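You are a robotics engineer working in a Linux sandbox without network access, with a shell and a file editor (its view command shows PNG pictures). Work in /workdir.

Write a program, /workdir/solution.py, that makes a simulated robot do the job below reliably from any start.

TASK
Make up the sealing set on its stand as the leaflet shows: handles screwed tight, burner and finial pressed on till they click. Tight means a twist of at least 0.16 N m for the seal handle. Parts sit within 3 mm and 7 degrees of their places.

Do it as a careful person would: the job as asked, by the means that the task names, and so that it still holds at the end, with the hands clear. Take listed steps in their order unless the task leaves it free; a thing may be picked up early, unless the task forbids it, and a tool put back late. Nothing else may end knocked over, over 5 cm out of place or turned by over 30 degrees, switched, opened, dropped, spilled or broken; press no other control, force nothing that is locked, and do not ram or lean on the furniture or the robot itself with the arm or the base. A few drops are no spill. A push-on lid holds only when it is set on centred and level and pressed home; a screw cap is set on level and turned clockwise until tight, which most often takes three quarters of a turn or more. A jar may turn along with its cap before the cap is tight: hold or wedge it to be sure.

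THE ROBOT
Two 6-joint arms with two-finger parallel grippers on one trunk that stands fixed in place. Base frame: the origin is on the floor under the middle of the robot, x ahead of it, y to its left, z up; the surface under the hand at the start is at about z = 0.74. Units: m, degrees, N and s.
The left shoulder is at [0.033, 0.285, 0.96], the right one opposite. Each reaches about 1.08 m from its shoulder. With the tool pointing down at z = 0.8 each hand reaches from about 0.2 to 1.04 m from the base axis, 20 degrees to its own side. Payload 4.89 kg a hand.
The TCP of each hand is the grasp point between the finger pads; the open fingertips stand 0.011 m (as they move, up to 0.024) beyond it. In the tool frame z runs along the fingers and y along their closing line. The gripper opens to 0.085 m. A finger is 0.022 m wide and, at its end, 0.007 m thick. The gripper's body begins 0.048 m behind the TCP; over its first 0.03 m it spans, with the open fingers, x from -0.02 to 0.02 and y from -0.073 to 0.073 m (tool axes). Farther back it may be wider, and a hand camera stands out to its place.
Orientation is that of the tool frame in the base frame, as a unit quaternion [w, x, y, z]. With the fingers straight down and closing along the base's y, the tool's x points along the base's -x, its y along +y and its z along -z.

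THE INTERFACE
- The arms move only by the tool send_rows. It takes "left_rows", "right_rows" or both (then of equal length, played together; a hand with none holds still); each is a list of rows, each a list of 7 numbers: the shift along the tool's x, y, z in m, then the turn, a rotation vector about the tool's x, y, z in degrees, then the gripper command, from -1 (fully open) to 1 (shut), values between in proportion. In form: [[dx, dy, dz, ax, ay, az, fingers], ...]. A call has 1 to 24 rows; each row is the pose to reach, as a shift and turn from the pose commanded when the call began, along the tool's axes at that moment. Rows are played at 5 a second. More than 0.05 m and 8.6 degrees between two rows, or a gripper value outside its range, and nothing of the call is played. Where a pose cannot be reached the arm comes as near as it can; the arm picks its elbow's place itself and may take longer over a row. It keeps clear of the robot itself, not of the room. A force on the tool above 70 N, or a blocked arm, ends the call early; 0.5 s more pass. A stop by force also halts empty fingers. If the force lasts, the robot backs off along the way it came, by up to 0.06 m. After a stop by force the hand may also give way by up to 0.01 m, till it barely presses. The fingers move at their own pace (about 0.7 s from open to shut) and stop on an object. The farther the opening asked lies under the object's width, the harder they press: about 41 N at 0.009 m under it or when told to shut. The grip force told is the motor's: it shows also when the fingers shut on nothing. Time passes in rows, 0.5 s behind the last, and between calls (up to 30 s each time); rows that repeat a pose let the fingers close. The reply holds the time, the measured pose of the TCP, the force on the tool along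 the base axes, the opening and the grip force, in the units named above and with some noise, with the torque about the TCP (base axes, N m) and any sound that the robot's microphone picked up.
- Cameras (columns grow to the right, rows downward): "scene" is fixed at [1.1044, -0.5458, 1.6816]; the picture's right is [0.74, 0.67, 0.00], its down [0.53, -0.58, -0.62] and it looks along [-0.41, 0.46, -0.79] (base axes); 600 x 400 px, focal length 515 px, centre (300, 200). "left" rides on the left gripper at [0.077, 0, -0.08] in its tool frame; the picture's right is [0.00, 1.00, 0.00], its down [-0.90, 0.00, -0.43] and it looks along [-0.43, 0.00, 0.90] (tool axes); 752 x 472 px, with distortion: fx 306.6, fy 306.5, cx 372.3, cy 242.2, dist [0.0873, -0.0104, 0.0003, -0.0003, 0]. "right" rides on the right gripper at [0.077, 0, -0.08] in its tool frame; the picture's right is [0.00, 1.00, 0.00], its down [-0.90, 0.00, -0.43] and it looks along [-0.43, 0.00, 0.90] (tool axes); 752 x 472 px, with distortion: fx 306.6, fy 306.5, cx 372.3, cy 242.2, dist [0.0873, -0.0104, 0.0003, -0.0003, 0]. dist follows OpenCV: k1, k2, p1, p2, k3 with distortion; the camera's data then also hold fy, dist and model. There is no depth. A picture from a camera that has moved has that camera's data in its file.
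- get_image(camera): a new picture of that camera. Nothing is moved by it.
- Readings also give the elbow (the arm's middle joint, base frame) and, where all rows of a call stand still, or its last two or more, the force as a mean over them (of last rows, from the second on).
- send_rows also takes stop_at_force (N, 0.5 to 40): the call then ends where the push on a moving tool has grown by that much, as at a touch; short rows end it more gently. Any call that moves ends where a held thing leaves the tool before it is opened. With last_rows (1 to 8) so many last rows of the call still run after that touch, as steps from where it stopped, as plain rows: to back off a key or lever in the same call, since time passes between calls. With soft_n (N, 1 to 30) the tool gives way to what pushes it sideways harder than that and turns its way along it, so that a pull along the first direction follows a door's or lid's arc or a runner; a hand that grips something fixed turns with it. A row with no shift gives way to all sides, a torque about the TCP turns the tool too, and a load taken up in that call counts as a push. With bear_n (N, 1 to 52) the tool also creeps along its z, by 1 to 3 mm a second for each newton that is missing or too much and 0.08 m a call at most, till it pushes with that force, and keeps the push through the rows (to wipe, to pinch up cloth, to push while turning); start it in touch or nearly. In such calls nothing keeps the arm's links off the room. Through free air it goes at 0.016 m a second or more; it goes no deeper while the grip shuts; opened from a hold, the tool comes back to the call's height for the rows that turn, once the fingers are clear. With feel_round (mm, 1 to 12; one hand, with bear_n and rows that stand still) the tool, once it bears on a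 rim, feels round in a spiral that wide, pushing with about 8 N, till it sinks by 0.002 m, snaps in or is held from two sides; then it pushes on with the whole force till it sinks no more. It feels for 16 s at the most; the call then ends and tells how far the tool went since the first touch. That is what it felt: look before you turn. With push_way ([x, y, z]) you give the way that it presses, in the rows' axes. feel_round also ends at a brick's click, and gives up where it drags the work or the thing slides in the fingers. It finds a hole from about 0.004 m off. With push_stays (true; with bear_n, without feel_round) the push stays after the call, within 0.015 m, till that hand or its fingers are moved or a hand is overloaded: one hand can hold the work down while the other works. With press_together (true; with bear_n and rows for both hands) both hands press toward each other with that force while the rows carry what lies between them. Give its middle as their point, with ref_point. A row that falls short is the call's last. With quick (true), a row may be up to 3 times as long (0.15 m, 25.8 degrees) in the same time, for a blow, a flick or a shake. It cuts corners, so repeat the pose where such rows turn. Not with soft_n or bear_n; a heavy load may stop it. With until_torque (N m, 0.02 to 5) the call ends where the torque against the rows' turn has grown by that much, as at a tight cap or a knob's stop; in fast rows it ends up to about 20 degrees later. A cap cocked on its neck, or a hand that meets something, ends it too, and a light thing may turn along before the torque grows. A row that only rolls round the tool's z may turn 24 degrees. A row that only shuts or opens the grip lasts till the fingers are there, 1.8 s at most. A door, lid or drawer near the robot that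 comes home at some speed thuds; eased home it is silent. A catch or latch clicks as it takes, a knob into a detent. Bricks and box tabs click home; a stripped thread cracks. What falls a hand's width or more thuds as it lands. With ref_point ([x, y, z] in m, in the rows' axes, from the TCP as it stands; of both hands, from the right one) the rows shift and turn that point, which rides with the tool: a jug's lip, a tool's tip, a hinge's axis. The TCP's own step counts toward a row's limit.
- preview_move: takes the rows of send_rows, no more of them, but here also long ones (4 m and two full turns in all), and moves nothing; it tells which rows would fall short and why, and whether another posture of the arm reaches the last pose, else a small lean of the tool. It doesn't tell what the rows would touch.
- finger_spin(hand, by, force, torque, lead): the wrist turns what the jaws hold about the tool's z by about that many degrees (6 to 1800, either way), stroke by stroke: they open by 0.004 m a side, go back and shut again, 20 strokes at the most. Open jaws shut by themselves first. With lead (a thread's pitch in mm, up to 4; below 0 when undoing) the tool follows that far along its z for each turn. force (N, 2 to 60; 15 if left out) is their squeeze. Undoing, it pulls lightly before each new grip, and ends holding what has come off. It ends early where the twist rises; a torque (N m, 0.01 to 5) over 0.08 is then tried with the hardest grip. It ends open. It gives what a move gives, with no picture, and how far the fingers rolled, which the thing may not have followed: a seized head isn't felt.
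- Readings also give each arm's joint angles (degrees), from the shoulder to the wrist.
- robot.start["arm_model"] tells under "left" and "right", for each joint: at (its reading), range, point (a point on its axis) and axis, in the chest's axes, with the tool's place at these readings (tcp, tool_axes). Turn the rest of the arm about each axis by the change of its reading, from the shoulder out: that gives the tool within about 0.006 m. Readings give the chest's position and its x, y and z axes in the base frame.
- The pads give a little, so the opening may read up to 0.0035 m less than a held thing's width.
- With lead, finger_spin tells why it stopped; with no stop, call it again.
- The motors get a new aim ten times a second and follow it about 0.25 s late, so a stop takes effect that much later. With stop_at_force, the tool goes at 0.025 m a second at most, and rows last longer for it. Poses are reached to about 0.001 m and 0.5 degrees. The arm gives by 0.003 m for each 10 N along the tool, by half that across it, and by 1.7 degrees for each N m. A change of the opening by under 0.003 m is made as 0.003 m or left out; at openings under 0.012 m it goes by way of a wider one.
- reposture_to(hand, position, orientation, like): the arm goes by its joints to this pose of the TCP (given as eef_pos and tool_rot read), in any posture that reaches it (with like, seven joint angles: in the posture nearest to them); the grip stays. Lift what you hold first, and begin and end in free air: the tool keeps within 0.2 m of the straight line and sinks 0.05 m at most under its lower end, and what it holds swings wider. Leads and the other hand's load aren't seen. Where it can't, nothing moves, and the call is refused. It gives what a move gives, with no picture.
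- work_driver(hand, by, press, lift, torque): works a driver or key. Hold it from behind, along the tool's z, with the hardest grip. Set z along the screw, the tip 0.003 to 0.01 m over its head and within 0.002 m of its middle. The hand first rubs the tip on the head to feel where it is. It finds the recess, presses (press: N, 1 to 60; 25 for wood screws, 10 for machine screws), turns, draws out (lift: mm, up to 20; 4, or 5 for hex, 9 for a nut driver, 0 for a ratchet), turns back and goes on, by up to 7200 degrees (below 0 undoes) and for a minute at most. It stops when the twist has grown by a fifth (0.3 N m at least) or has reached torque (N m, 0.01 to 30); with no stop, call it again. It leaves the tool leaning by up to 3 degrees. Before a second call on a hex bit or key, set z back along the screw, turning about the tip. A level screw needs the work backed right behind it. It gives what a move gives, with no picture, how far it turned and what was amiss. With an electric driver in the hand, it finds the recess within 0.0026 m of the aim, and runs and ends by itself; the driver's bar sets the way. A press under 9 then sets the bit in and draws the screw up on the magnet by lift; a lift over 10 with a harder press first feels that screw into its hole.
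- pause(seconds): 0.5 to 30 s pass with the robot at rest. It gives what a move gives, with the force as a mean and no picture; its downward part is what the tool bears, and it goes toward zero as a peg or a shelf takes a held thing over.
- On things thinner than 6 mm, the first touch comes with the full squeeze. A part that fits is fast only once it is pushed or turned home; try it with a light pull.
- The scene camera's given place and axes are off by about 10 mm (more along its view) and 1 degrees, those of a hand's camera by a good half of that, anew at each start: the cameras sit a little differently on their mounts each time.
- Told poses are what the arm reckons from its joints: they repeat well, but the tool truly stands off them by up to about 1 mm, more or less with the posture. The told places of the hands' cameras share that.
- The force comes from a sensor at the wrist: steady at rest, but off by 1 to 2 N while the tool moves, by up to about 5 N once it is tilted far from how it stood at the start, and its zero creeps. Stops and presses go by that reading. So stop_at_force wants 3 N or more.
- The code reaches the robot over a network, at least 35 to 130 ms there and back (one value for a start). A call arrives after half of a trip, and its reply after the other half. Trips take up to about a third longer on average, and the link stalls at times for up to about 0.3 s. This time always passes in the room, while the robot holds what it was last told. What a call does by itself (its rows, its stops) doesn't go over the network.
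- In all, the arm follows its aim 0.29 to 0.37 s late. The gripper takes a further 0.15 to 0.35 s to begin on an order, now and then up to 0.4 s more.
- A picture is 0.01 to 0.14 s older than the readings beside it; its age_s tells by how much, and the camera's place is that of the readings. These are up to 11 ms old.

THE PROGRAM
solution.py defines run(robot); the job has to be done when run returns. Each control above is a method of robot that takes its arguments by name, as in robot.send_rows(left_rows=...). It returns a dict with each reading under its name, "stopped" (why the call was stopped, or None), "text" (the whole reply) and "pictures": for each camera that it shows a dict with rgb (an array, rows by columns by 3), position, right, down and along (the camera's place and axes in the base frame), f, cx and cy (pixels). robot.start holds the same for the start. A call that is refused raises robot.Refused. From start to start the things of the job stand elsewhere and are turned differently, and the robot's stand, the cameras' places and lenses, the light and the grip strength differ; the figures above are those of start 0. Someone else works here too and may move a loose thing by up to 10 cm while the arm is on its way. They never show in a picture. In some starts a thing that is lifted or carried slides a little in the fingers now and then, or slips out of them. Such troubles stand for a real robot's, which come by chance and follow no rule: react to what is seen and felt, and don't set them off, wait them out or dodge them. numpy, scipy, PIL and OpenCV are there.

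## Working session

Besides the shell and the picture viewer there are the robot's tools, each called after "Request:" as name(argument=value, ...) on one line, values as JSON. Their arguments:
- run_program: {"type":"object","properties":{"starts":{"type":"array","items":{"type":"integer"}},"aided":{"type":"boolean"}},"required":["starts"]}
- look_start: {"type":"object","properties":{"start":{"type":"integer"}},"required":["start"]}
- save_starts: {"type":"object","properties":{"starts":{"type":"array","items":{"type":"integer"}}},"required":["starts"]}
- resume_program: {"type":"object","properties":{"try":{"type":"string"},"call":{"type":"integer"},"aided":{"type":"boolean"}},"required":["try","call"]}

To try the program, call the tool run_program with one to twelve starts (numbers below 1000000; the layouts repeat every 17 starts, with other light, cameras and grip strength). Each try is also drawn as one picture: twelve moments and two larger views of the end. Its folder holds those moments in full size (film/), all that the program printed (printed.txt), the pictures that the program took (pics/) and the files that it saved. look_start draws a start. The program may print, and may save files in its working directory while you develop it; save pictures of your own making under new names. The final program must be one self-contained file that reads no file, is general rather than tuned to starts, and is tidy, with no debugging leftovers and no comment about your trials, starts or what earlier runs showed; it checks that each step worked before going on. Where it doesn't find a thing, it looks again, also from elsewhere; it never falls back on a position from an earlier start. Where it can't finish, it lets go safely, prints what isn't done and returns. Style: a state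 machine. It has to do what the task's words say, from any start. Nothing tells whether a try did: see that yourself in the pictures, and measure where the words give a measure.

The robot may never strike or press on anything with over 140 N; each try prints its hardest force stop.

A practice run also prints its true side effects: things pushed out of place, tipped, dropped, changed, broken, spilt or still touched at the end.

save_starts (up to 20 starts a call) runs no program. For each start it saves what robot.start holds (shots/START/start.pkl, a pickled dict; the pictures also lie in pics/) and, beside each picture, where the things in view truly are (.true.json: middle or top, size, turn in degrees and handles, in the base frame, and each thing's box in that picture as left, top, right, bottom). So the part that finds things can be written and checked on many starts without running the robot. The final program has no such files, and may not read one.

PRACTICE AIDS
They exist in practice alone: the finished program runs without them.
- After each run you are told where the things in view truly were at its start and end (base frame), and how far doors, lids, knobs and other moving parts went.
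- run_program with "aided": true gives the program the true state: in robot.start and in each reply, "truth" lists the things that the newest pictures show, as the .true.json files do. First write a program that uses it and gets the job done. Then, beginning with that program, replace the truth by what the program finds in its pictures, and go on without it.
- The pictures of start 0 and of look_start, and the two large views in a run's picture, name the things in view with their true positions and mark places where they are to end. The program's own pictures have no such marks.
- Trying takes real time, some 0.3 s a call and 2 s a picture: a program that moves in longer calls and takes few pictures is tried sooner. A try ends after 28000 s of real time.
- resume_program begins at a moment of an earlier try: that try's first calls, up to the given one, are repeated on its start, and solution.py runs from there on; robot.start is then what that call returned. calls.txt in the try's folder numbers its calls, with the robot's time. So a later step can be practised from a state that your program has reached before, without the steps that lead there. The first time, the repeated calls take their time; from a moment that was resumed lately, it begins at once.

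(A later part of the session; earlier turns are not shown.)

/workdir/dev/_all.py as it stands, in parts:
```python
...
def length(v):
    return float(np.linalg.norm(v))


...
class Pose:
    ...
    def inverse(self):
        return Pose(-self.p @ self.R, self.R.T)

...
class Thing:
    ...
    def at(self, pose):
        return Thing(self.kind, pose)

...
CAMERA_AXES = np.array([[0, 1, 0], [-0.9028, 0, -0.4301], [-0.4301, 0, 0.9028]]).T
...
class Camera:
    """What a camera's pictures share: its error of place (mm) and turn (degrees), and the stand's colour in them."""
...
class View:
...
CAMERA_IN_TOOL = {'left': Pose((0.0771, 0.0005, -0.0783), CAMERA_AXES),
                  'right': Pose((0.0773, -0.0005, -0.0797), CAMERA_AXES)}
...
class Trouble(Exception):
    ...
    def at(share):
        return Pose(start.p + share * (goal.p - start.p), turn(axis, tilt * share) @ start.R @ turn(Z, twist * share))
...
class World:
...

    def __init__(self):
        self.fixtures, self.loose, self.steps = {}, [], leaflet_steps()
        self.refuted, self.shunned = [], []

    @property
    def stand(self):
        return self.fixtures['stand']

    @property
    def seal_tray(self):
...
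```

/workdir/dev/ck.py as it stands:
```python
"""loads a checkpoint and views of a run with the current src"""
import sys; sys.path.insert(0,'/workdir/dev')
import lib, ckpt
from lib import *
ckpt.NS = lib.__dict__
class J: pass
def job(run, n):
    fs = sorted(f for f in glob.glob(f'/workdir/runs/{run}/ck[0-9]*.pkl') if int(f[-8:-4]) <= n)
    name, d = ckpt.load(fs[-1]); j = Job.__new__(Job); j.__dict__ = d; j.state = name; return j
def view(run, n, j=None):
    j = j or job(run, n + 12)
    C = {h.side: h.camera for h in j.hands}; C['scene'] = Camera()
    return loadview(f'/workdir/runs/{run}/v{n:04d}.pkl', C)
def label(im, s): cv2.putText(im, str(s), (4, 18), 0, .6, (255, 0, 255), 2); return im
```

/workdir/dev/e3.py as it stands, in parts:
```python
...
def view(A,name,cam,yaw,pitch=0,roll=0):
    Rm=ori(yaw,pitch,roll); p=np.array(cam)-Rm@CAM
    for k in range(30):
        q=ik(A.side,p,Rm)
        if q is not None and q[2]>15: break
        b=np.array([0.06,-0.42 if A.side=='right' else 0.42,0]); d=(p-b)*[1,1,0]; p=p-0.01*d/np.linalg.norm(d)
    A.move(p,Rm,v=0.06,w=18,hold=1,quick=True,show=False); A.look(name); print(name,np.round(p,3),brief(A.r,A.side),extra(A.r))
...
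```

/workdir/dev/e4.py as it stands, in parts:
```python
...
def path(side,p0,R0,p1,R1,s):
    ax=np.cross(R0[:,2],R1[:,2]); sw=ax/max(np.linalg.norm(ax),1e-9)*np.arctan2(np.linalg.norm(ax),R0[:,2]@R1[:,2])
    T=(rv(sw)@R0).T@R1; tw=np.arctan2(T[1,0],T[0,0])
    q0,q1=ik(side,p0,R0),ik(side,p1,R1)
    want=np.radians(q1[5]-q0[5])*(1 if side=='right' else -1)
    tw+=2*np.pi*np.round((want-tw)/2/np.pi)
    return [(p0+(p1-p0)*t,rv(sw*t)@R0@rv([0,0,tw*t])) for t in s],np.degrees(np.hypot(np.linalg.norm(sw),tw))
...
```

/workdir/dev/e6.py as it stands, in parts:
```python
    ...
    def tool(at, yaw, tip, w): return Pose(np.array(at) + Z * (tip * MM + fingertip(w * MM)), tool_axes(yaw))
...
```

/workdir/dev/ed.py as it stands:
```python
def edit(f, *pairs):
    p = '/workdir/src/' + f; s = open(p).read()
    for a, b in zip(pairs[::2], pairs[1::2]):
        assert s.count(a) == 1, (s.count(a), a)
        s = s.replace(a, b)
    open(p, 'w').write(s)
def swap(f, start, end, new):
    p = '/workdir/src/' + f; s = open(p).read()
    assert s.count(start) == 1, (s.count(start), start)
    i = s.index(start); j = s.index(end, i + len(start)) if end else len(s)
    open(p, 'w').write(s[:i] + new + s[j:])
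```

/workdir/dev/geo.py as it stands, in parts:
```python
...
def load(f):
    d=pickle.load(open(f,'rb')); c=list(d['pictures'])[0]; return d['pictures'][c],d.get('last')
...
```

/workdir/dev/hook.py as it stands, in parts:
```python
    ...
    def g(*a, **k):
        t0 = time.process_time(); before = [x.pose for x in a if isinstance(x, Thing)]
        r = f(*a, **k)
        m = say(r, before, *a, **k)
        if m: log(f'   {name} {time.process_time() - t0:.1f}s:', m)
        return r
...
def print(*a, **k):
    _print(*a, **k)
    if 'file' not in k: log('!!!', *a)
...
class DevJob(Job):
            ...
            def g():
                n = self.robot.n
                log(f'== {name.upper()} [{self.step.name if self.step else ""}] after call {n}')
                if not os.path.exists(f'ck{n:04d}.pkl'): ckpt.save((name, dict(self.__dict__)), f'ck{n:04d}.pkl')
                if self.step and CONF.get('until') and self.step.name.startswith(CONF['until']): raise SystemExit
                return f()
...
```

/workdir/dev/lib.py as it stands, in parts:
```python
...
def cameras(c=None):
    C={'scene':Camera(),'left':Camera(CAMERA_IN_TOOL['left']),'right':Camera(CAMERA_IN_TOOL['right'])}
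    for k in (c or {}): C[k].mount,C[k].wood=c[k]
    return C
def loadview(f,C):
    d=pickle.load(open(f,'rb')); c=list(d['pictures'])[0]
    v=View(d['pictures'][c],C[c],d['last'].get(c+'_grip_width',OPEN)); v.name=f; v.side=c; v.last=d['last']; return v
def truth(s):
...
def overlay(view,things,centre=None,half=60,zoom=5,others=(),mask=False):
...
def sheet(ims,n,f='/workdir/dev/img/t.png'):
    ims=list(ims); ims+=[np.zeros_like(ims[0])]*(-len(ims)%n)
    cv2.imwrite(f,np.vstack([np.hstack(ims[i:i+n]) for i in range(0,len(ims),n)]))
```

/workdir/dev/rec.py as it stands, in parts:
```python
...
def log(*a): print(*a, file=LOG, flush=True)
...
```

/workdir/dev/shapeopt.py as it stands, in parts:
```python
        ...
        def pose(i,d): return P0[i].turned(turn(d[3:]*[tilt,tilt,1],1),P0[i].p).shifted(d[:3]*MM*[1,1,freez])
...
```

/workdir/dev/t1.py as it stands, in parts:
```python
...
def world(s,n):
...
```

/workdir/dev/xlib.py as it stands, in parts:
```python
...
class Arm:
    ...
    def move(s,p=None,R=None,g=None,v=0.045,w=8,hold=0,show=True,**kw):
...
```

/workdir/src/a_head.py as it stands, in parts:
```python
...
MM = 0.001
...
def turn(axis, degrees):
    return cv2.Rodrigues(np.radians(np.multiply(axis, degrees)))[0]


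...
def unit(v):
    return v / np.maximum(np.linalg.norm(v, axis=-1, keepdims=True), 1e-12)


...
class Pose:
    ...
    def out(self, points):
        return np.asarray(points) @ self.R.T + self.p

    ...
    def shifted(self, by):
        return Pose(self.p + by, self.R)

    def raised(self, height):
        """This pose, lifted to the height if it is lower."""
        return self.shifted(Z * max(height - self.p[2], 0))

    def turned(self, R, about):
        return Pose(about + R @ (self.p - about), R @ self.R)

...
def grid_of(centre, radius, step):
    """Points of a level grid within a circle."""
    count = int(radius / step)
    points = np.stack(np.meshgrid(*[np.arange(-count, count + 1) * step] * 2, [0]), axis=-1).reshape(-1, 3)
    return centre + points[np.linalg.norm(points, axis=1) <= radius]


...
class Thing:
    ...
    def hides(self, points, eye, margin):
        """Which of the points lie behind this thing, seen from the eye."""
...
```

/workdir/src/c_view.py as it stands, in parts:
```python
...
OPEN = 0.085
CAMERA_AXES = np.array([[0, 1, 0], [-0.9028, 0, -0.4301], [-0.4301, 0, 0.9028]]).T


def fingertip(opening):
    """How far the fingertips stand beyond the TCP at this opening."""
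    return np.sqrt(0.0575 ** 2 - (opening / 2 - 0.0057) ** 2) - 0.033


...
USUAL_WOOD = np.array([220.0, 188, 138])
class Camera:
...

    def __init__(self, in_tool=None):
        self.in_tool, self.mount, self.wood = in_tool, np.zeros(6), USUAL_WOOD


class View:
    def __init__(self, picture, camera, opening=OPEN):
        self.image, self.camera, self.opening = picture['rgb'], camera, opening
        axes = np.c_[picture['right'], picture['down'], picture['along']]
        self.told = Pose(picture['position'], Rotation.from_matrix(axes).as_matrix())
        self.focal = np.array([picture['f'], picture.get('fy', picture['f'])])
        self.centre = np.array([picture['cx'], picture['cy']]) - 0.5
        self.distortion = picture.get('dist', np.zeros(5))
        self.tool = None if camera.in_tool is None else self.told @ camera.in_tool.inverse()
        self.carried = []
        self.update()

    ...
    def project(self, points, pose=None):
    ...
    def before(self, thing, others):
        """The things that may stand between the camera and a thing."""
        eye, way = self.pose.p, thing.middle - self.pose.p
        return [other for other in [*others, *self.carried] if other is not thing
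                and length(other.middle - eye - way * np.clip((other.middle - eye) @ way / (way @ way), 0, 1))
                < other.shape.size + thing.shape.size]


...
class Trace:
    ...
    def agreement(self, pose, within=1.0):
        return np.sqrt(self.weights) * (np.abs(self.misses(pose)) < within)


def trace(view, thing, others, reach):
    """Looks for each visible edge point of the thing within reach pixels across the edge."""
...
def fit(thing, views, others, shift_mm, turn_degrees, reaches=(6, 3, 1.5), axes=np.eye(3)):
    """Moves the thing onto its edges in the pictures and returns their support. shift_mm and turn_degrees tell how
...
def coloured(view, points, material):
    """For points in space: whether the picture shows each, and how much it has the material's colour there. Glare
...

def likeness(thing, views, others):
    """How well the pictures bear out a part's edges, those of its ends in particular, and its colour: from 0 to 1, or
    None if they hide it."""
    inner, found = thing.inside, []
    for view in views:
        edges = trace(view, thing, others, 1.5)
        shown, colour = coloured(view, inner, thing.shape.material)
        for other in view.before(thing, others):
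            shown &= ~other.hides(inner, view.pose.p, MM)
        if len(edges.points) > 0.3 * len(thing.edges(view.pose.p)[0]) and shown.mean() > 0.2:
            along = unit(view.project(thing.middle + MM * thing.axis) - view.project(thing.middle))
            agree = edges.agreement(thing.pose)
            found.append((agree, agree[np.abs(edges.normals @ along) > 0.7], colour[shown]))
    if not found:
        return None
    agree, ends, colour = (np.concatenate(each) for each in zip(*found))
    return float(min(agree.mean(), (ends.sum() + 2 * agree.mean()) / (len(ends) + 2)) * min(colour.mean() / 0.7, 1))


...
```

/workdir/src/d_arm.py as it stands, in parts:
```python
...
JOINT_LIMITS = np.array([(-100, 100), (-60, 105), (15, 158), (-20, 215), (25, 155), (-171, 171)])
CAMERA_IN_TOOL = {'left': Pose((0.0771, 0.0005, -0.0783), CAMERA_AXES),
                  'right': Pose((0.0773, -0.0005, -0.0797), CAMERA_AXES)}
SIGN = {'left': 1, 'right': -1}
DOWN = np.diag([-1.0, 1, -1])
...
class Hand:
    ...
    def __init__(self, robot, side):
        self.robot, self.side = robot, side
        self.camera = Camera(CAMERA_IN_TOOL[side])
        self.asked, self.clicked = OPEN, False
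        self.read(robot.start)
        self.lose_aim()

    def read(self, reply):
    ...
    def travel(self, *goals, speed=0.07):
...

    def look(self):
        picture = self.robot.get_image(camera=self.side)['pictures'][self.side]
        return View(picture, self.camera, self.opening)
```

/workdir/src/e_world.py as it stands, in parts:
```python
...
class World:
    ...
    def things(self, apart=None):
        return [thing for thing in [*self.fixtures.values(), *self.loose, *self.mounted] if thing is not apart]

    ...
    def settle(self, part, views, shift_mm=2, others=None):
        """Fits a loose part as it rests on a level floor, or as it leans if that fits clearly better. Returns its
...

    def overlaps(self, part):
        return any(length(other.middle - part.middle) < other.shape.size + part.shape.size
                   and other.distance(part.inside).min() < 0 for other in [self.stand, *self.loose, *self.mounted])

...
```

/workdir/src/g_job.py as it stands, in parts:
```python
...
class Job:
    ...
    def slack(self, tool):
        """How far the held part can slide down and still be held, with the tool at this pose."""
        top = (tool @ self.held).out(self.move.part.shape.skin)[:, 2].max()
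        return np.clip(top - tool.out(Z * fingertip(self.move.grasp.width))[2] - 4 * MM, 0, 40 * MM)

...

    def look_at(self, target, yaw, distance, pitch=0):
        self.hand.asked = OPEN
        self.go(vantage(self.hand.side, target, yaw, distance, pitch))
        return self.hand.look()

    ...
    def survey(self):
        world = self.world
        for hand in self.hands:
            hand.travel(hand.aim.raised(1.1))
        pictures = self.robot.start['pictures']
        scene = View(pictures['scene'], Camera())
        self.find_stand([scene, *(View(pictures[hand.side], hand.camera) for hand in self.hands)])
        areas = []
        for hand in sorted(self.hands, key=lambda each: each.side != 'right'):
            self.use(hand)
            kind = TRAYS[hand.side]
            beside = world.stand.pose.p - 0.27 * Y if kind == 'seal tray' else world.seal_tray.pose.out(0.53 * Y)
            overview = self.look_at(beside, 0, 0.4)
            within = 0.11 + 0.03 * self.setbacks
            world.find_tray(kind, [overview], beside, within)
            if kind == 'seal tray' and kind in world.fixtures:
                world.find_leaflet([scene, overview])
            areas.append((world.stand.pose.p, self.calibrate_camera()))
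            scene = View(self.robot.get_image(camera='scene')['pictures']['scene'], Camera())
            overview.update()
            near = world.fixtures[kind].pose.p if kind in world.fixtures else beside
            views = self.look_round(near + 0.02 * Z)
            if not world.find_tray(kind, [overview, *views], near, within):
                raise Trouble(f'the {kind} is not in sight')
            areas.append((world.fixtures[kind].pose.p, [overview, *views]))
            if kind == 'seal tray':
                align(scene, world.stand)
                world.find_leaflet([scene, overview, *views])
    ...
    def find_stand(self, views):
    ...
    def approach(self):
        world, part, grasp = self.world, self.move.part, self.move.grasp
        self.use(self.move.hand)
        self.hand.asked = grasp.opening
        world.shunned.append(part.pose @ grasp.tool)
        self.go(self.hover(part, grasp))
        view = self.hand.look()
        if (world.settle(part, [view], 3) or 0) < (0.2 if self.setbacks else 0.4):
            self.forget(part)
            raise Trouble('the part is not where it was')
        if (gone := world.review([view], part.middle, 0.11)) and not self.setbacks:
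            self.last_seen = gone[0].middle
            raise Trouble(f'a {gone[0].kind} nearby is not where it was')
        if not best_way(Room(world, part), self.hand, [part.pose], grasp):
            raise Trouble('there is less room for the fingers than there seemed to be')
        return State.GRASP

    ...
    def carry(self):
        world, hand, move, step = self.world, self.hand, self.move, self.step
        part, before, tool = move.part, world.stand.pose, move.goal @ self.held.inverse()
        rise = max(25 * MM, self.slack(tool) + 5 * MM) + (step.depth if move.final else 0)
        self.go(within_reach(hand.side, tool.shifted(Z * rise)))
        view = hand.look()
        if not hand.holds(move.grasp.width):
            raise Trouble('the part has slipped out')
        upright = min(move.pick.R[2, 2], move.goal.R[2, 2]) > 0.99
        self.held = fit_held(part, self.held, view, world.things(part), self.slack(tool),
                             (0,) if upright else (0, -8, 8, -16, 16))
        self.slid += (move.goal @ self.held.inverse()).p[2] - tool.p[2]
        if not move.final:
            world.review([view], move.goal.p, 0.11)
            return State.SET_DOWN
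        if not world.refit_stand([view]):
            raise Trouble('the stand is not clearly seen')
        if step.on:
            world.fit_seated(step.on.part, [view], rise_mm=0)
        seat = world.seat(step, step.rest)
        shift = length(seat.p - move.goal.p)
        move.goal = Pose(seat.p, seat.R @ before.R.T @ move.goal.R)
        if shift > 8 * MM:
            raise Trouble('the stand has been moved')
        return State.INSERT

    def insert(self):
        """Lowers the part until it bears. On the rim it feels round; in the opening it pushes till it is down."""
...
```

```bash
cd /workdir/dev && cat > t2.py <<'EOF'
from ck import *
for f in sorted(glob.glob('/workdir/runs/01[4-9]_*/start.pkl'))+sorted(glob.glob('/workdir/shots/*/start.pkl')):
    s=pickle.load(open(f,'rb')); o=[]; big=False
    for side in ('left','right'):
        w,x,y,z=s[side+'_tool_rot']; T=Pose(s[side+'_eef_pos'],Rotation.from_quat([x,y,z,w]).as_matrix())
        v=View(s['pictures'][side],Camera()); m=T.inverse()@v.told
        o+=[(m.p-CAMERA_IN_TOOL[side].p)*1000,Rotation.from_matrix(m.R@CAMERA_AXES.T).as_rotvec(degrees=True),int(v.focal[0])]
        big|=length(o[-3])>.5 or length(o[-2])>.1
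    if big or '016' in f: print(f.split('/')[-2],*o,s['pictures']['scene']['position'])
    else: print(f.split('/')[-2],end=' ')
EOF
python t2.py
```

```text
014_start0 [0.  0.  0.1] [ 0.   -0.01  0.14] 306 [-0.1 -0.   0.1] [ 0.04 -0.02  0.08] 306 [ 1.1  -0.55  1.68]
014_start1 014_start12 014_start14 [-0.1  0.  -0. ] [0.04 0.1  0.05] 306 [-0.  -0.   0.2] [0.03 0.1  0.05] 306 [ 1.19 -0.63  1.46]
015_start13 015_start15 015_start2 [-0.16  0.2  -0.15] [-0.02 -0.03  0.12] 306 [-0.1 -0.   0.3] [-0.01 -0.08  0.05] 306 [ 0.95 -0.67  1.64]
015_start3 015_start5 [0.1 0.  0.4] [ 0.09 -0.08 -0.05] 306 [-0.3 -0.  -0. ] [ 0.04 -0.01 -0.06] 306 [ 1.42 -0.43  1.49]
015_start7 [-0.3  0.1 -0.1] [ 0.05 -0.05 -0.  ] 306 [-0.1  0.1 -0.1] [ 0.14 -0.01  0.01] 306 [ 1.42 -0.78  1.6 ]
015_start8 [ 0.   0.3 -0. ] [ 0.08  0.06 -0.05] 306 [ 0.  -0.1 -0. ] [ 0.03 -0.01 -0.04] 306 [0.91 0.9  1.6 ]
015_start9 [ 0.1  0.2 -0.2] [-0.12  0.02 -0.02] 306 [-0.5  -0.14  0.2 ] [-0.07 -0.06 -0.02] 306 [ 1.38 -0.34  1.47]
016_start21 [ 4.35 -0.39  2.26] [-0.01 -0.08  0.02] 306 [-0.07  0.08  0.01] [ 0.08 -0.01  0.03] 306 [ 0.86 -0.65  1.67]
016_start23 [-0.1  0.1 -0.1] [-0.02 -0.   -0.03] 306 [ 0.1 -0.   0.1] [-0.05 -0.06  0.01] 306 [ 1.   -0.67  1.63]
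016_start27 [-0.05 -0.01 -0.05] [-0.03  0.   -0.18] 306 [ 0.04 -0.3   0.25] [-0.09 -0.06 -0.06] 306 [ 1.04 -0.71  1.55]
016_start32 [ 0.  0. -0.] [-0.02 -0.    0.  ] 306 [-0.1 -0.1  0.1] [-0.05 -0.02 -0.03] 306 [ 1.15 -0.79  1.42]
0 [0.  0.  0.1] [ 0.   -0.01  0.14] 306 [-0.1 -0.   0.1] [ 0.04 -0.02  0.08] 306 [ 1.1  -0.55  1.68]
1 1000 1001 11 [ 0.3 -0.1  0.3] [ 0.01 -0.07  0.09] 306 [ 0.2 -0.   0.2] [ 0.04 -0.07  0.02] 306 [ 1.24 -0.57  1.55]
12 123456 13 14 [-0.1  0.  -0. ] [0.04 0.1  0.05] 306 [-0.  -0.   0.2] [0.03 0.1  0.05] 306 [ 1.19 -0.63  1.46]
15 16 [ 0.1 -0.1 -0.2] [ 0.06 -0.11 -0.01] 306 [-0.2 -0.4 -0. ] [ 0.   -0.05 -0.01] 306 [ 1.37 -0.38  1.54]
17 [0.06 0.1  0.15] [ 0.09 -0.07  0.07] 306 [0.66 0.1  0.26] [ 0.05 -0.07  0.09] 306 [ 0.93 -0.85  1.45]
18 [-0.1  0.   0.1] [0.02 0.07 0.02] 306 [-0.2  -0.35  0.2 ] [-0.04  0.12 -0.02] 306 [ 1.35 -0.89  1.67]
2 [-0.16  0.2  -0.15] [-0.02 -0.03  0.12] 306 [-0.1 -0.   0.3] [-0.01 -0.08  0.05] 306 [ 0.95 -0.67  1.64]
25 26 [ 0.2  -0.25  0.1 ] [-0.03 -0.11 -0.1 ] 306 [ 0.26 -0.04  0.15] [ 0.03 -0.1  -0.05] 306 [ 1.28 -0.35  1.55]
27 [-0.05 -0.01 -0.05] [-0.03  0.   -0.18] 306 [ 0.04 -0.3   0.25] [-0.09 -0.06 -0.06] 306 [ 1.04 -0.71  1.55]
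3 4 44 5 [0.1 0.  0.4] [ 0.09 -0.08 -0.05] 306 [-0.3 -0.  -0. ] [ 0.04 -0.01 -0.06] 306 [ 1.42 -0.43  1.49]
6 [-0.05 -0.05  0.25] [ 0.    0.16 -0.04] 306 [-0.16 -0.15  0.15] [-0.01  0.15 -0.05] 306 [ 0.9  -0.9   1.39]
7 [-0.3  0.1 -0.1] [ 0.05 -0.05 -0.  ] 306 [-0.1  0.1 -0.1] [ 0.14 -0.01  0.01] 306 [ 1.42 -0.78  1.6 ]
8 [ 0.   0.3 -0. ] [ 0.08  0.06 -0.05] 306 [ 0.  -0.1 -0. ] [ 0.03 -0.01 -0.04] 306 [0.91 0.9  1.6 ]
9 [ 0.1  0.2 -0.2] [-0.12  0.02 -0.02] 306 [-0.5  -0.14  0.2 ] [-0.07 -0.06 -0.02] 306 [ 1.38 -0.34  1.47]
```

Request:
save_starts(starts=[100,101,102,103,104,105,106,107,108,109,110,111,113,114,115,116,54321,123456,777777,999998])

```text
shots/100: start.pkl, pics/000_scene.true.json, pics/000_right.true.json, pics/000_left.true.json
shots/101: start.pkl, pics/000_scene.true.json, pics/000_right.true.json, pics/000_left.true.json
shots/102: start.pkl, pics/000_scene.true.json, pics/000_right.true.json, pics/000_left.true.json
shots/103: start.pkl, pics/000_scene.true.json, pics/000_right.true.json, pics/000_left.true.json
shots/104: start.pkl, pics/000_scene.true.json, pics/000_right.true.json, pics/000_left.true.json
shots/105: start.pkl, pics/000_scene.true.json, pics/000_right.true.json, pics/000_left.true.json
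shots/106: start.pkl, pics/000_scene.true.json, pics/000_right.true.json, pics/000_left.true.json
shots/107: start.pkl, pics/000_scene.true.json, pics/000_right.true.json, pics/000_left.true.json
shots/108: start.pkl, pics/000_scene.true.json, pics/000_right.true.json, pics/000_left.true.json
shots/109: start.pkl, pics/000_scene.true.json, pics/000_right.true.json, pics/000_left.true.json
shots/110: start.pkl, pics/000_scene.true.json, pics/000_right.true.json, pics/000_left.true.json
shots/111: start.pkl, pics/000_scene.true.json, pics/000_right.true.json, pics/000_left.true.json
shots/113: start.pkl, pics/000_scene.true.json, pics/000_right.true.json, pics/000_left.true.json
shots/114: start.pkl, pics/000_scene.true.json, pics/000_right.true.json, pics/000_left.true.json
shots/115: start.pkl, pics/000_scene.true.json, pics/000_right.true.json, pics/000_left.true.json
shots/116: start.pkl, pics/000_scene.true.json, pics/000_right.true.json, pics/000_left.true.json
shots/54321: start.pkl, pics/000_scene.true.json, pics/000_right.true.json, pics/000_left.true.json
shots/123456: start.pkl, pics/000_scene.true.json, pics/000_right.true.json, pics/000_left.true.json
shots/777777: start.pkl, pics/000_scene.true.json, pics/000_right.true.json, pics/000_left.true.json
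shots/999998: start.pkl, pics/000_scene.true.json, pics/000_right.true.json, pics/000_left.true.json
```

```bash
cd /workdir/dev && cat > t2.py <<'EOF'
from ck import *
def m_of(s,pic,side):
    w,x,y,z=s[side+'_tool_rot']; T=Pose(s[side+'_eef_pos'],Rotation.from_quat([x,y,z,w]).as_matrix())
    m=T.inverse()@View(pic,Camera()).told
    return np.r_[(m.p-CAMERA_IN_TOOL[side].p)*1000,Rotation.from_matrix(m.R@CAMERA_AXES.T).as_rotvec(degrees=True)]
for f in sorted(glob.glob('/workdir/shots/*/start.pkl')):
    s=pickle.load(open(f,'rb'))
    for side in ('left','right'):
        m=m_of(s,s['pictures'][side],side)
        if length(m[:3])>.8 or length(m[3:])>.3 or abs(s['pictures'][side]['f']-306.6)>1: print(f,side,m,s['pictures'][side]['f'])
for run in ('016_start21','016_start23','016_start32'):
  for side in ('left','right'):
    M=[]
    for f in sorted(glob.glob(f'/workdir/runs/{run}/v*.pkl')):
        d=pickle.load(open(f,'rb'))
        if side in d['pictures']: M.append(m_of(d if side+'_eef_pos' in d else d['last'],d['pictures'][side],side))
    print(run,side,side+'_eef_pos' in d,len(M),np.median(M,0),np.std(M,0))
print(d.keys())
EOF
python t2.py
```

```text
/workdir/shots/109/start.pkl right [ 0.6  -0.1   0.6  -0.1   0.03 -0.06] 306.6
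/workdir/shots/116/start.pkl right [-0.64 -0.3   1.65  0.02 -0.08 -0.02] 306.6
016_start21 left False 28 [ 4.25 -0.17  2.08  0.04 -0.05  0.01] [0.2  0.23 0.19 0.06 0.06 0.04]
016_start21 right False 63 [-0.04 -0.14  0.09  0.04 -0.02  0.  ] [0.19 0.19 0.18 0.06 0.06 0.04]
016_start23 left False 46 [-0.07 -0.01  0.05 -0.02 -0.03 -0.02] [0.18 0.17 0.14 0.04 0.05 0.05]
016_start23 right False 37 [-0.07 -0.05  0.07 -0.03 -0.04  0.01] [0.16 0.16 0.2  0.04 0.04 0.06]
016_start32 left False 32 [-0.02  0.01  0.05 -0.04  0.01 -0.02] [0.19 0.18 0.17 0.05 0.07 0.04]
016_start32 right False 59 [-0.04 -0.12  0.05 -0.04 -0.01 -0.02] [0.14 0.18 0.15 0.06 0.06 0.04]
dict_keys(['stopped', 'text', 'taken', 'pictures', 'last'])
```

```bash
cd /workdir && python - <<'EOF'
import sys; sys.path.insert(0,'dev')
from ed import *
edit('c_view.py', '''CAMERA_AXES = np.array([[0, 1, 0], [-0.9028, 0, -0.4301], [-0.4301, 0, 0.9028]]).T
''','''CAMERA_PLACE = np.array([0.077, 0, -0.08])
''',
'''    def __init__(self, in_tool=None):
        self.in_tool, self.mount, self.wood = in_tool, np.zeros(6), USUAL_WOOD
''','''    def __init__(self):
        self.mount, self.wood, self.tools = np.zeros(6), USUAL_WOOD, []

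    def steadied(self, tool, told):
        """The pose of the tool that carries the camera, by the mean of how the two stood in all pictures so far."""
        self.tools.append(told.inverse() @ tool)
        return told @ Pose(np.mean([each.p for each in self.tools], axis=0),
                           Rotation.from_matrix([each.R for each in self.tools]).mean().as_matrix())
''',
'def __init__(self, picture, camera, opening=OPEN):','def __init__(self, picture, camera, tool=None, opening=OPEN):',
'None if camera.in_tool is None else self.told @ camera.in_tool.inverse()','None if tool is None else camera.steadied(tool, self.told)')
edit('d_arm.py','''CAMERA_IN_TOOL = {'left': Pose((0.0771, 0.0005, -0.0783), CAMERA_AXES),
                  'right': Pose((0.0773, -0.0005, -0.0797), CAMERA_AXES)}
''','','CAMERA_IN_TOOL[side].p','CAMERA_PLACE','Camera(CAMERA_IN_TOOL[side])','Camera()',
'''    def look(self):
        picture = self.robot.get_image(camera=self.side)['pictures'][self.side]
        return View(picture, self.camera, self.opening)
''','''    def view(self, reply):
        return View(reply['pictures'][self.side], self.camera, self.pose, self.opening)

    def look(self):
        return self.view(self.robot.get_image(camera=self.side))
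''')
edit('g_job.py','''        for hand in self.hands:
            hand.travel(hand.aim.raised(1.1))
        pictures = self.robot.start['pictures']
        scene = View(pictures['scene'], Camera())
        self.find_stand([scene, *(View(pictures[hand.side], hand.camera) for hand in self.hands)])
''','''        scene = self.look_at_scene()
        first_views = [scene, *(hand.look() for hand in self.hands)]
        for hand in self.hands:
            hand.travel(hand.aim.raised(1.1))
        self.find_stand(first_views)
''',"View(self.robot.get_image(camera='scene')['pictures']['scene'], Camera())\n","self.look_at_scene()\n",
'''    def look_at(self, target''','''    def look_at_scene(self):
        return View(self.robot.get_image(camera='scene')['pictures']['scene'], Camera())

    def look_at(self, target''')
edit('d_arm.py','''    def view(self, reply):
        return View(reply['pictures'][self.side], self.camera, self.pose, self.opening)

    def look(self):
        return self.view(self.robot.get_image(camera=self.side))
''','''    def look(self):
        picture = self.robot.get_image(camera=self.side)['pictures'][self.side]
        return View(picture, self.camera, self.pose, self.opening)
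''')
s=open('dev/lib.py').read()
s=s.replace("Camera(CAMERA_IN_TOOL['left'])","Camera()").replace("Camera(CAMERA_IN_TOOL['right'])","Camera()")
s=s.replace("    v=View(d['pictures'][c],C[c],d['last']","    T=None\n    if c!='scene':\n        w,x,y,z=d['last'][c+'_tool_rot']; T=Pose(d['last'][c+'_eef_pos'],Rotation.from_quat([x,y,z,w]).as_matrix())\n        if not hasattr(C[c],'tools'): C[c].tools=[] if 'start21' in f else [C[c].in_tool.inverse()]*20\n    v=View(d['pictures'][c],C[c],T,d['last']")
open('dev/lib.py','w').write(s)
EOF
grep -A16 "#207 picture" runs/015_start15/log.txt | cut -c1-170; grep -n "def raised" -A3 src/a_head.py
```

```text
#207 picture right
   fit_held 0.2s: d=[ 7.19 -0.42  1.24] turn=[-0.06 15.37 -0.01] sup=(0.9285714030265808, 84)
== SET_DOWN [handle 3] after call 207
#208 t=433.5 send_r r 4 q p=[616.1 -63.7 821. ] F=[-0.3, -1.9, 1.1] T=[0.22, -0.13, -0.17] w=27.1/45.7
#209 t=435.2 send_r r 5 {'stop_at_force': 4} p=[616.4 -63.8 810.2] F=[0.5, -1.4, 1.7] T=[0.19, -0.08, -0.15] w=27.1/45.6 stopped in row 5 (right hand): the force on the t
#210 t=436.5 send_r r 1 {} p=[616.3 -63.8 810.1] F=[-0.1, -1.7, 1.5] T=[0.19, -0.13, -0.16] w=36.7/0.1
#211 t=438.2 send_r r 5 q p=[634.3 -74.9 848.1] F=[1.1, -1.6, 1.5] T=[0.18, 0.03, -0.11] w=36.7/0.0
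== CHOOSE [handle 3] after call 211
== PLAN [handle 3] after call 211
   plan_step 0.1s: right cost 0.3 pitch 0 tip [ 0.  0. 45.] open 35.1 final True pick [605.76 -58.3  740.  ] tilt 0.0 az 0 yaw 15.0 goal [826.22   9.26 799.72] tilt 0.0 a
== APPROACH [handle 3] after call 211
#212 t=440.8 send_r r 9 q p=[605.9 -57.8 851.4] F=[1.2, 0.7, 0.4] T=[-0.12, 0.14, 0.0] w=36.7/0.0
#213 picture right
   settle 0.0s: handle like 0.26 d=[-0.91 -1.47  0.  ] tilt 0
   settle 0.0s: handle like 0.25 d=[-0.13 -0.43  0.  ] tilt 0
== GRASP [handle 3] after call 213
#214 t=442.1 send_r r 2 q p=[604.6 -59.7 851.4] F=[1.0, 0.5, 0.7] T=[-0.07, 0.12, 0.02] w=36.7/0.0
79:    def raised(self, height):
80-        """This pose, lifted to the height if it is lower."""
81-        return self.shifted(Z * max(height - self.p[2], 0))
82-
```

```bash
cd /workdir && grep -A26 "#213 picture" runs/015_start15/log.txt | grep -E "!!!|handle \[|w=0" | cut -c1-150; cat > dev/t2.py <<'EOF'
from ck import *
ims=[]
for run,n,na in (('015_start15',207,201),('015_start7',209,203)):
    j2=job(run,n-1); j3=job(run,n); u=view(run,n,j2); h=j2.move.part
    v=view(run,na,j2); g=job(run,na).move.part; ims.append(overlay(v,[g],g.middle,78,4))
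    a=h.at(u.tool@j2.held); b=h.at(u.tool@j3.held)
    for h in (a,b):
        u.carried=[h]; ims.append(overlay(u,[h],a.middle,120,2.6))
sheet([cv2.resize(i,(600,600)) for i in ims],3)
EOF
cd dev; python t2.py
```

```text
!!! handle 3, GRASP: the fingers met something on their way
       handle [619.41 -64.72 740.  ] tilt 0.0 az 0 yaw 0.0
```

View /workdir/dev/img/t.png

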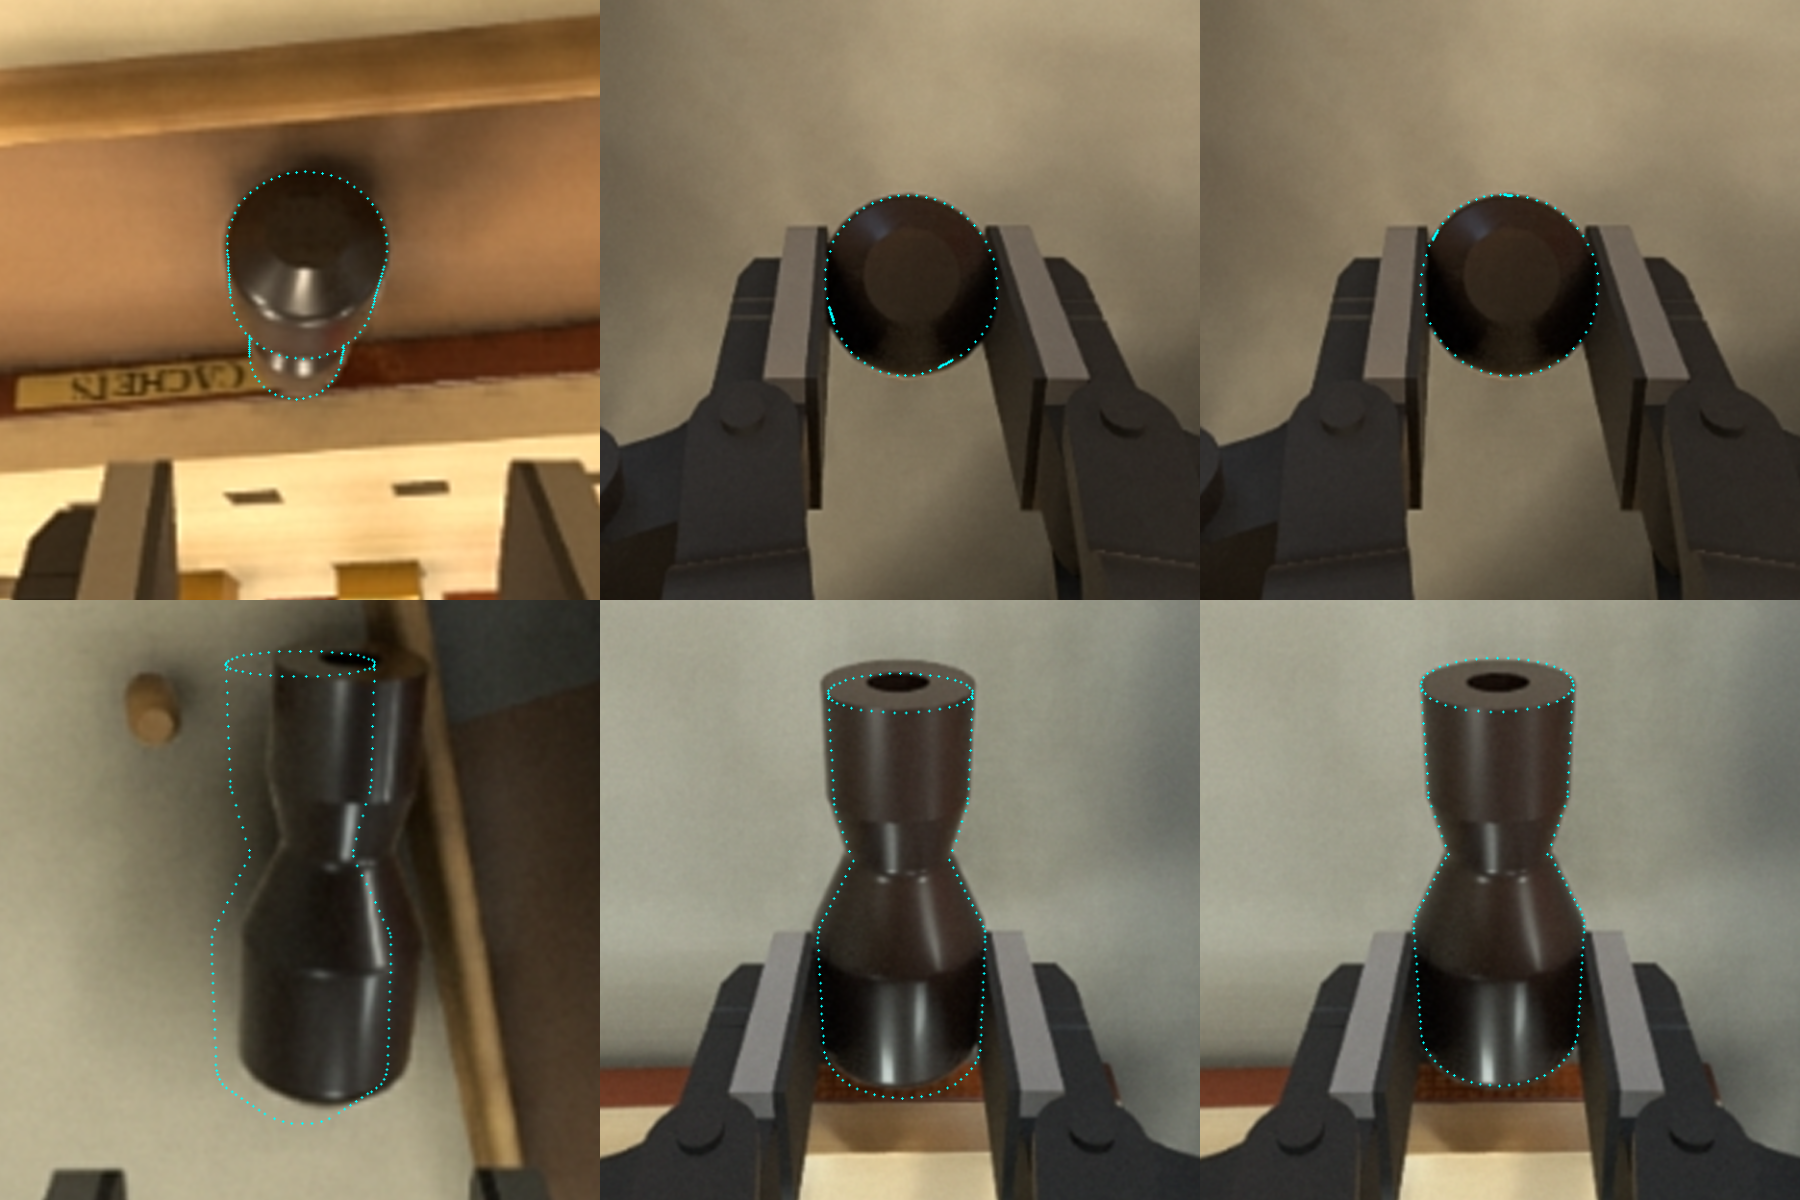

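```bash
cd /workdir && grep -n "def grid_of" -A6 src/a_head.py && python - <<'EOF'
import sys; sys.path.insert(0,'dev')
from ed import *
swap('c_view.py','def likeness(',None,'''def outline_support(thing, traces):
    """The shares of a part's visible edge points that the pictures bear out: of all, and of those at its ends."""
    agree, at_end = np.concatenate([t.agreement(thing.pose) for t in traces]), []
    for t in traces:
        along = unit(t.view.project(thing.middle + MM * thing.axis) - t.view.project(thing.middle))
        at_end += list(np.abs(t.normals @ along) > 0.7)
    return agree.mean(), min(agree.mean(), (agree[at_end].sum() + 2 * agree.mean()) / (sum(at_end) + 2))


def likeness(thing, views, others):
    """How well the pictures bear out a part's edges, those of its ends in particular, and its colour: from 0 to 1, or
    None if they hide it."""
    inner, traces, colours = thing.inside, [], []
    for view in views:
        edges = trace(view, thing, others, 1.5)
        shown, colour = coloured(view, inner, thing.shape.material)
        for other in view.before(thing, others):
            shown &= ~other.hides(inner, view.pose.p, MM)
        if len(edges.points) > 0.3 * len(thing.edges(view.pose.p)[0]) and shown.mean() > 0.2:
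            traces.append(edges)
            colours += list(colour[shown])
    return float(outline_support(thing, traces)[1] * min(np.mean(colours) / 0.7, 1)) if traces else None


def fit_held(part, held, view, others, slack, slanted):
    """The part's pose in the tool's frame as the picture shows it. It may have slid down by up to slack and, if it
    was carried at a slant, turned between the pads; it is taken to have done so only if that fits clearly better."""
    view.carried = [part]
    first, axes, pads = view.tool @ held, view.tool.R, view.tool.out(Z * (fingertip(view.opening) - 10 * MM))
    slides, tilts = [0, -4, *range(4, int(slack / MM) + 8, 4)], (0, -8, 8, -16, 16) if slanted else (0,)
    fits = []
    for slide, degrees in itertools.product(slides, tilts):
        part.pose = first.turned(turn(axes[:, 1], degrees), pads).shifted(-Z * slide * MM)
        play = (((1, 0.5, 1.5), (0.7, 3 if degrees else 0.7, 0.7)) if slanted
                else ((0.2, 0.5, 2), (0.3, 0.3, 0.7 * part.shape.square)))
        count = fit(part, [view], others, *play, (5, 2.5, 1.5), axes)[1]
        score = np.mean(outline_support(part, [trace(view, part, others, 1.5)])) if count > 20 else 0
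        fits.append((score - 0.1 * bool(fits) - 0.003 * abs(degrees), part.pose))
        if fits[0][0] > 0.7:
            break
    part.pose = max(fits, key=lambda entry: entry[0])[1]
    return view.tool.inverse() @ part.pose
''')
edit('g_job.py','''        upright = min(move.pick.R[2, 2], move.goal.R[2, 2]) > 0.99
        self.held = fit_held(part, self.held, view, world.things(part), self.slack(tool),
                             (0,) if upright else (0, -8, 8, -16, 16))
''','''        slanted = min(move.pick.R[2, 2], move.goal.R[2, 2]) < 0.99
        self.held = fit_held(part, self.held, view, world.things(part), self.slack(tool), slanted)
''','if (world.settle(part, [view], 3) or 0) < (0.2 if self.setbacks else 0.4):','if world.track(part, view) < (0.25 if self.setbacks > 2 else 0.45):')
edit('e_world.py','''    def overlaps(self''','''    def track(self, part, view):
        """Fits a loose part that may have rolled or been nudged a little way. Returns its likeness."""
        others, fits = self.things(part), []
        for shift in [np.zeros(3), *grid_of(np.zeros(3), 12 * MM, 3 * MM)]:
            seen = part.at(part.pose.shifted(shift))
            fits.append(((self.settle(seen, [view], 3, others) or 0) - 0.1 * bool(fits), seen.pose))
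            if fits[0][0] > 0.75:
                break
        like, part.pose = max(fits, key=lambda entry: entry[0])
        return like

    def overlaps(self''')
EOF
cat > dev/t_app.py <<'EOF'
"""track() on all recorded approaches"""
from ck import *
import re
S={}
for d in sorted(glob.glob('/workdir/runs/01[4-9]_*'))[int(sys.argv[1])::2]:
    run=os.path.basename(d); L=open(d+'/log.txt').read()
    for m in re.finditer(r'plan_step.*pick \[([^]]*)\].*\n== APPROACH \[([^]]*)\] after call (\d+)\n(?:#\d+ t=.*\n)*#(\d+) picture.*\n(?:   .*\n)*(.*)\n((?:#.*\n)*)(.*)',L):
        pick,name,n0,n=np.array(m[1].split(),float)*MM,m[2],int(m[3]),int(m[4])
        j=job(run,n0); w=j.world; v=view(run,n,j)
        c=[p for p in w.loose if p.kind.split()[-1] in name]
        if not c: continue
        p=min(c,key=lambda p:length(p.pose.p-pick))
        if length(p.pose.p-pick)>.002: continue
        q=p.at(p.pose); a=w.settle(q,[v],3,w.things(p)) or 0; t0=time.time(); b=w.track(p,v); S.setdefault(p.kind.split()[-1],[]).append(round(b,2))
        if b<.55 or length(p.middle-q.middle)>.3*MM: print(run,name,n,'%.2f %.2f'%(a,b),(p.middle-q.middle)*1000,'%.1fs'%(time.time()-t0),m[5][-30:] if '!!!' in m[5] else '',m[7][-40:] if '!!!' in m[7] else '')
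print({k:sorted(v)[:6] for k,v in S.items()})
EOF
cd dev; (python t_app.py 0 > /tmp/a0 2>&1 & python t_app.py 1 > /tmp/a1 2>&1; wait); cat /tmp/a0 /tmp/a1
```

```text
94:def grid_of(centre, radius, step):
95-    """Points of a level grid within a circle."""
96-    count = int(radius / step)
97-    points = np.stack(np.meshgrid(*[np.arange(-count, count + 1) * step] * 2, [0]), axis=-1).reshape(-1, 3)
98-    return centre + points[np.linalg.norm(points, axis=1) <= radius]
99-
100-
014_start0 handle 3 253 0.72 0.76 [ 0.05 -0.33  0.  ] 0.6s  
014_start12 handle 3 231 0.51 0.63 [ 0.19 -0.39  0.  ] 0.7s  
015_start13 lamp 240 0.05 0.05 [0. 0. 0.] 0.7s : the part is not where it was 
015_start13 baton 3 (green) 424 0.53 0.53 [0. 0. 0.] 0.4s  
015_start13 baton 4 (blue) 446 0.47 0.57 [-1.64  0.09  0.  ] 0.4s  
015_start2 baton 3 (green) 408 0.57 0.81 [-0.48  0.11  0.  ] 0.4s  
015_start5 baton 2 (red) 437 0.56 0.73 [-0.48  1.58  0.  ] 0.4s  
016_start21 handle 3 213 0.46 0.90 [2.09 3.07 0.  ] 0.7s  
016_start21 handle 3 225 0.29 0.33 [ 7.9  -4.12  0.  ] 0.7s  he fingers shut to 0 mm, not on the part
016_start21 baton 2 (red) 425 0.52 0.64 [-0.01 -1.91  0.  ] 0.4s  
016_start27 handle 3 218 0.28 0.83 [-1.57  3.59  0.  ] 0.6s  
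{'die': [0.66, 0.68, 0.78, 0.8, 0.83, 0.84], 'ferrule': [0.75, 0.82, 0.85, 0.86, 0.87, 0.87], 'handle': [0.33, 0.62, 0.63, 0.66, 0.67, 0.76], 'lamp': [0.05, 0.82, 0.83, 0.85, 0.89, 0.9], 'burner': [0.56, 0.57, 0.59, 0.6, 0.61, 0.63], 'snuffer': [0.77, 0.8, 0.81, 0.81, 0.83, 0.83], 'spool': [0.94, 0.97, 0.98, 0.98, 0.98, 0.98], 'finial': [0.74, 0.81, 0.86, 0.86, 0.87, 0.9], 'baton': [0.53, 0.57, 0.62, 0.62, 0.64, 0.67]}
014_start1 ferrule 1 438 0.04 0.04 [0. 0. 0.] 0.4s : the part is not where it was 
015_start15 handle 3 213 0.28 0.79 [13.56 -5.26  0.  ] 0.6s  : the fingers met something on their way
015_start3 baton 1 (red) 368 0.56 0.88 [-0.43 -1.65  0.  ] 0.4s  
015_start3 baton 2 (red) 583 0.43 0.43 [0. 0. 0.] 0.5s  he fingers shut to 0 mm, not on the part
015_start3 baton 2 (red) 590 0.02 0.02 [-6.3   7.34  0.  ] 0.5s : the part is not where it was 
015_start7 handle 3 203 0.41 0.61 [-1.41  4.61  0.  ] 0.8s  
015_start7 baton 4 (blue) 461 0.47 0.52 [-4.03  0.3   0.  ] 0.4s  
015_start9 snuffer 302 0.43 0.69 [-0.31  1.92  0.  ] 0.5s  
016_start32 baton 3 (green) 414 0.57 0.80 [-1.06 -0.05  0.  ] 0.4s  
{'die': [0.8, 0.84, 0.88, 0.89, 0.9, 0.91], 'ferrule': [0.04, 0.82, 0.88, 0.88, 0.9, 0.91], 'handle': [0.61, 0.76, 0.77, 0.79, 0.81, 0.87], 'lamp': [0.63, 0.66, 0.83, 0.9, 0.9, 0.9], 'burner': [0.84, 0.85, 0.87, 0.89, 0.89, 0.91], 'snuffer': [0.69, 0.79, 0.8, 0.81, 0.89, 0.98], 'spool': [0.98, 0.98, 0.98, 0.98, 0.99, 0.99], 'finial': [0.84, 0.84, 0.85, 0.85, 0.88, 0.89], 'baton': [0.02, 0.43, 0.52, 0.57, 0.62, 0.64]}
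```

```bash
cd /workdir/dev && cat > t2.py <<'EOF'
from ck import *
ims=[]
for run,n in (('015_start13',424),('015_start13',446),('016_start21',425),('015_start5',437),('015_start7',461)):
    j=job(run,n); v=view(run,n,j); p=j.move.part; a=p.at(p.pose); b=j.world.track(p,v)
    t=trace(v,p,j.world.things(p),1.5); print(b,outline_support(p,[t]))
    ims.append(np.vstack([label(overlay(v,[q],a.middle,85,3.6,others=j.world.things(p)),n)[:,120:-120] for q in (a,p)]))
sheet(ims,5)
EOF
python t2.py
```

```text
0.5291328032811483 (np.float32(0.67479676), np.float64(0.5291328032811483))
0.5787752509117127 (np.float32(0.67877525), np.float32(0.67877525))
0.6551020383834839 (np.float32(0.75510204), np.float32(0.75510204))
0.7320000171661377 (np.float32(0.832), np.float32(0.832))
0.5942041621488684 (np.float32(0.9504902), np.float64(0.6942041621488684))
```

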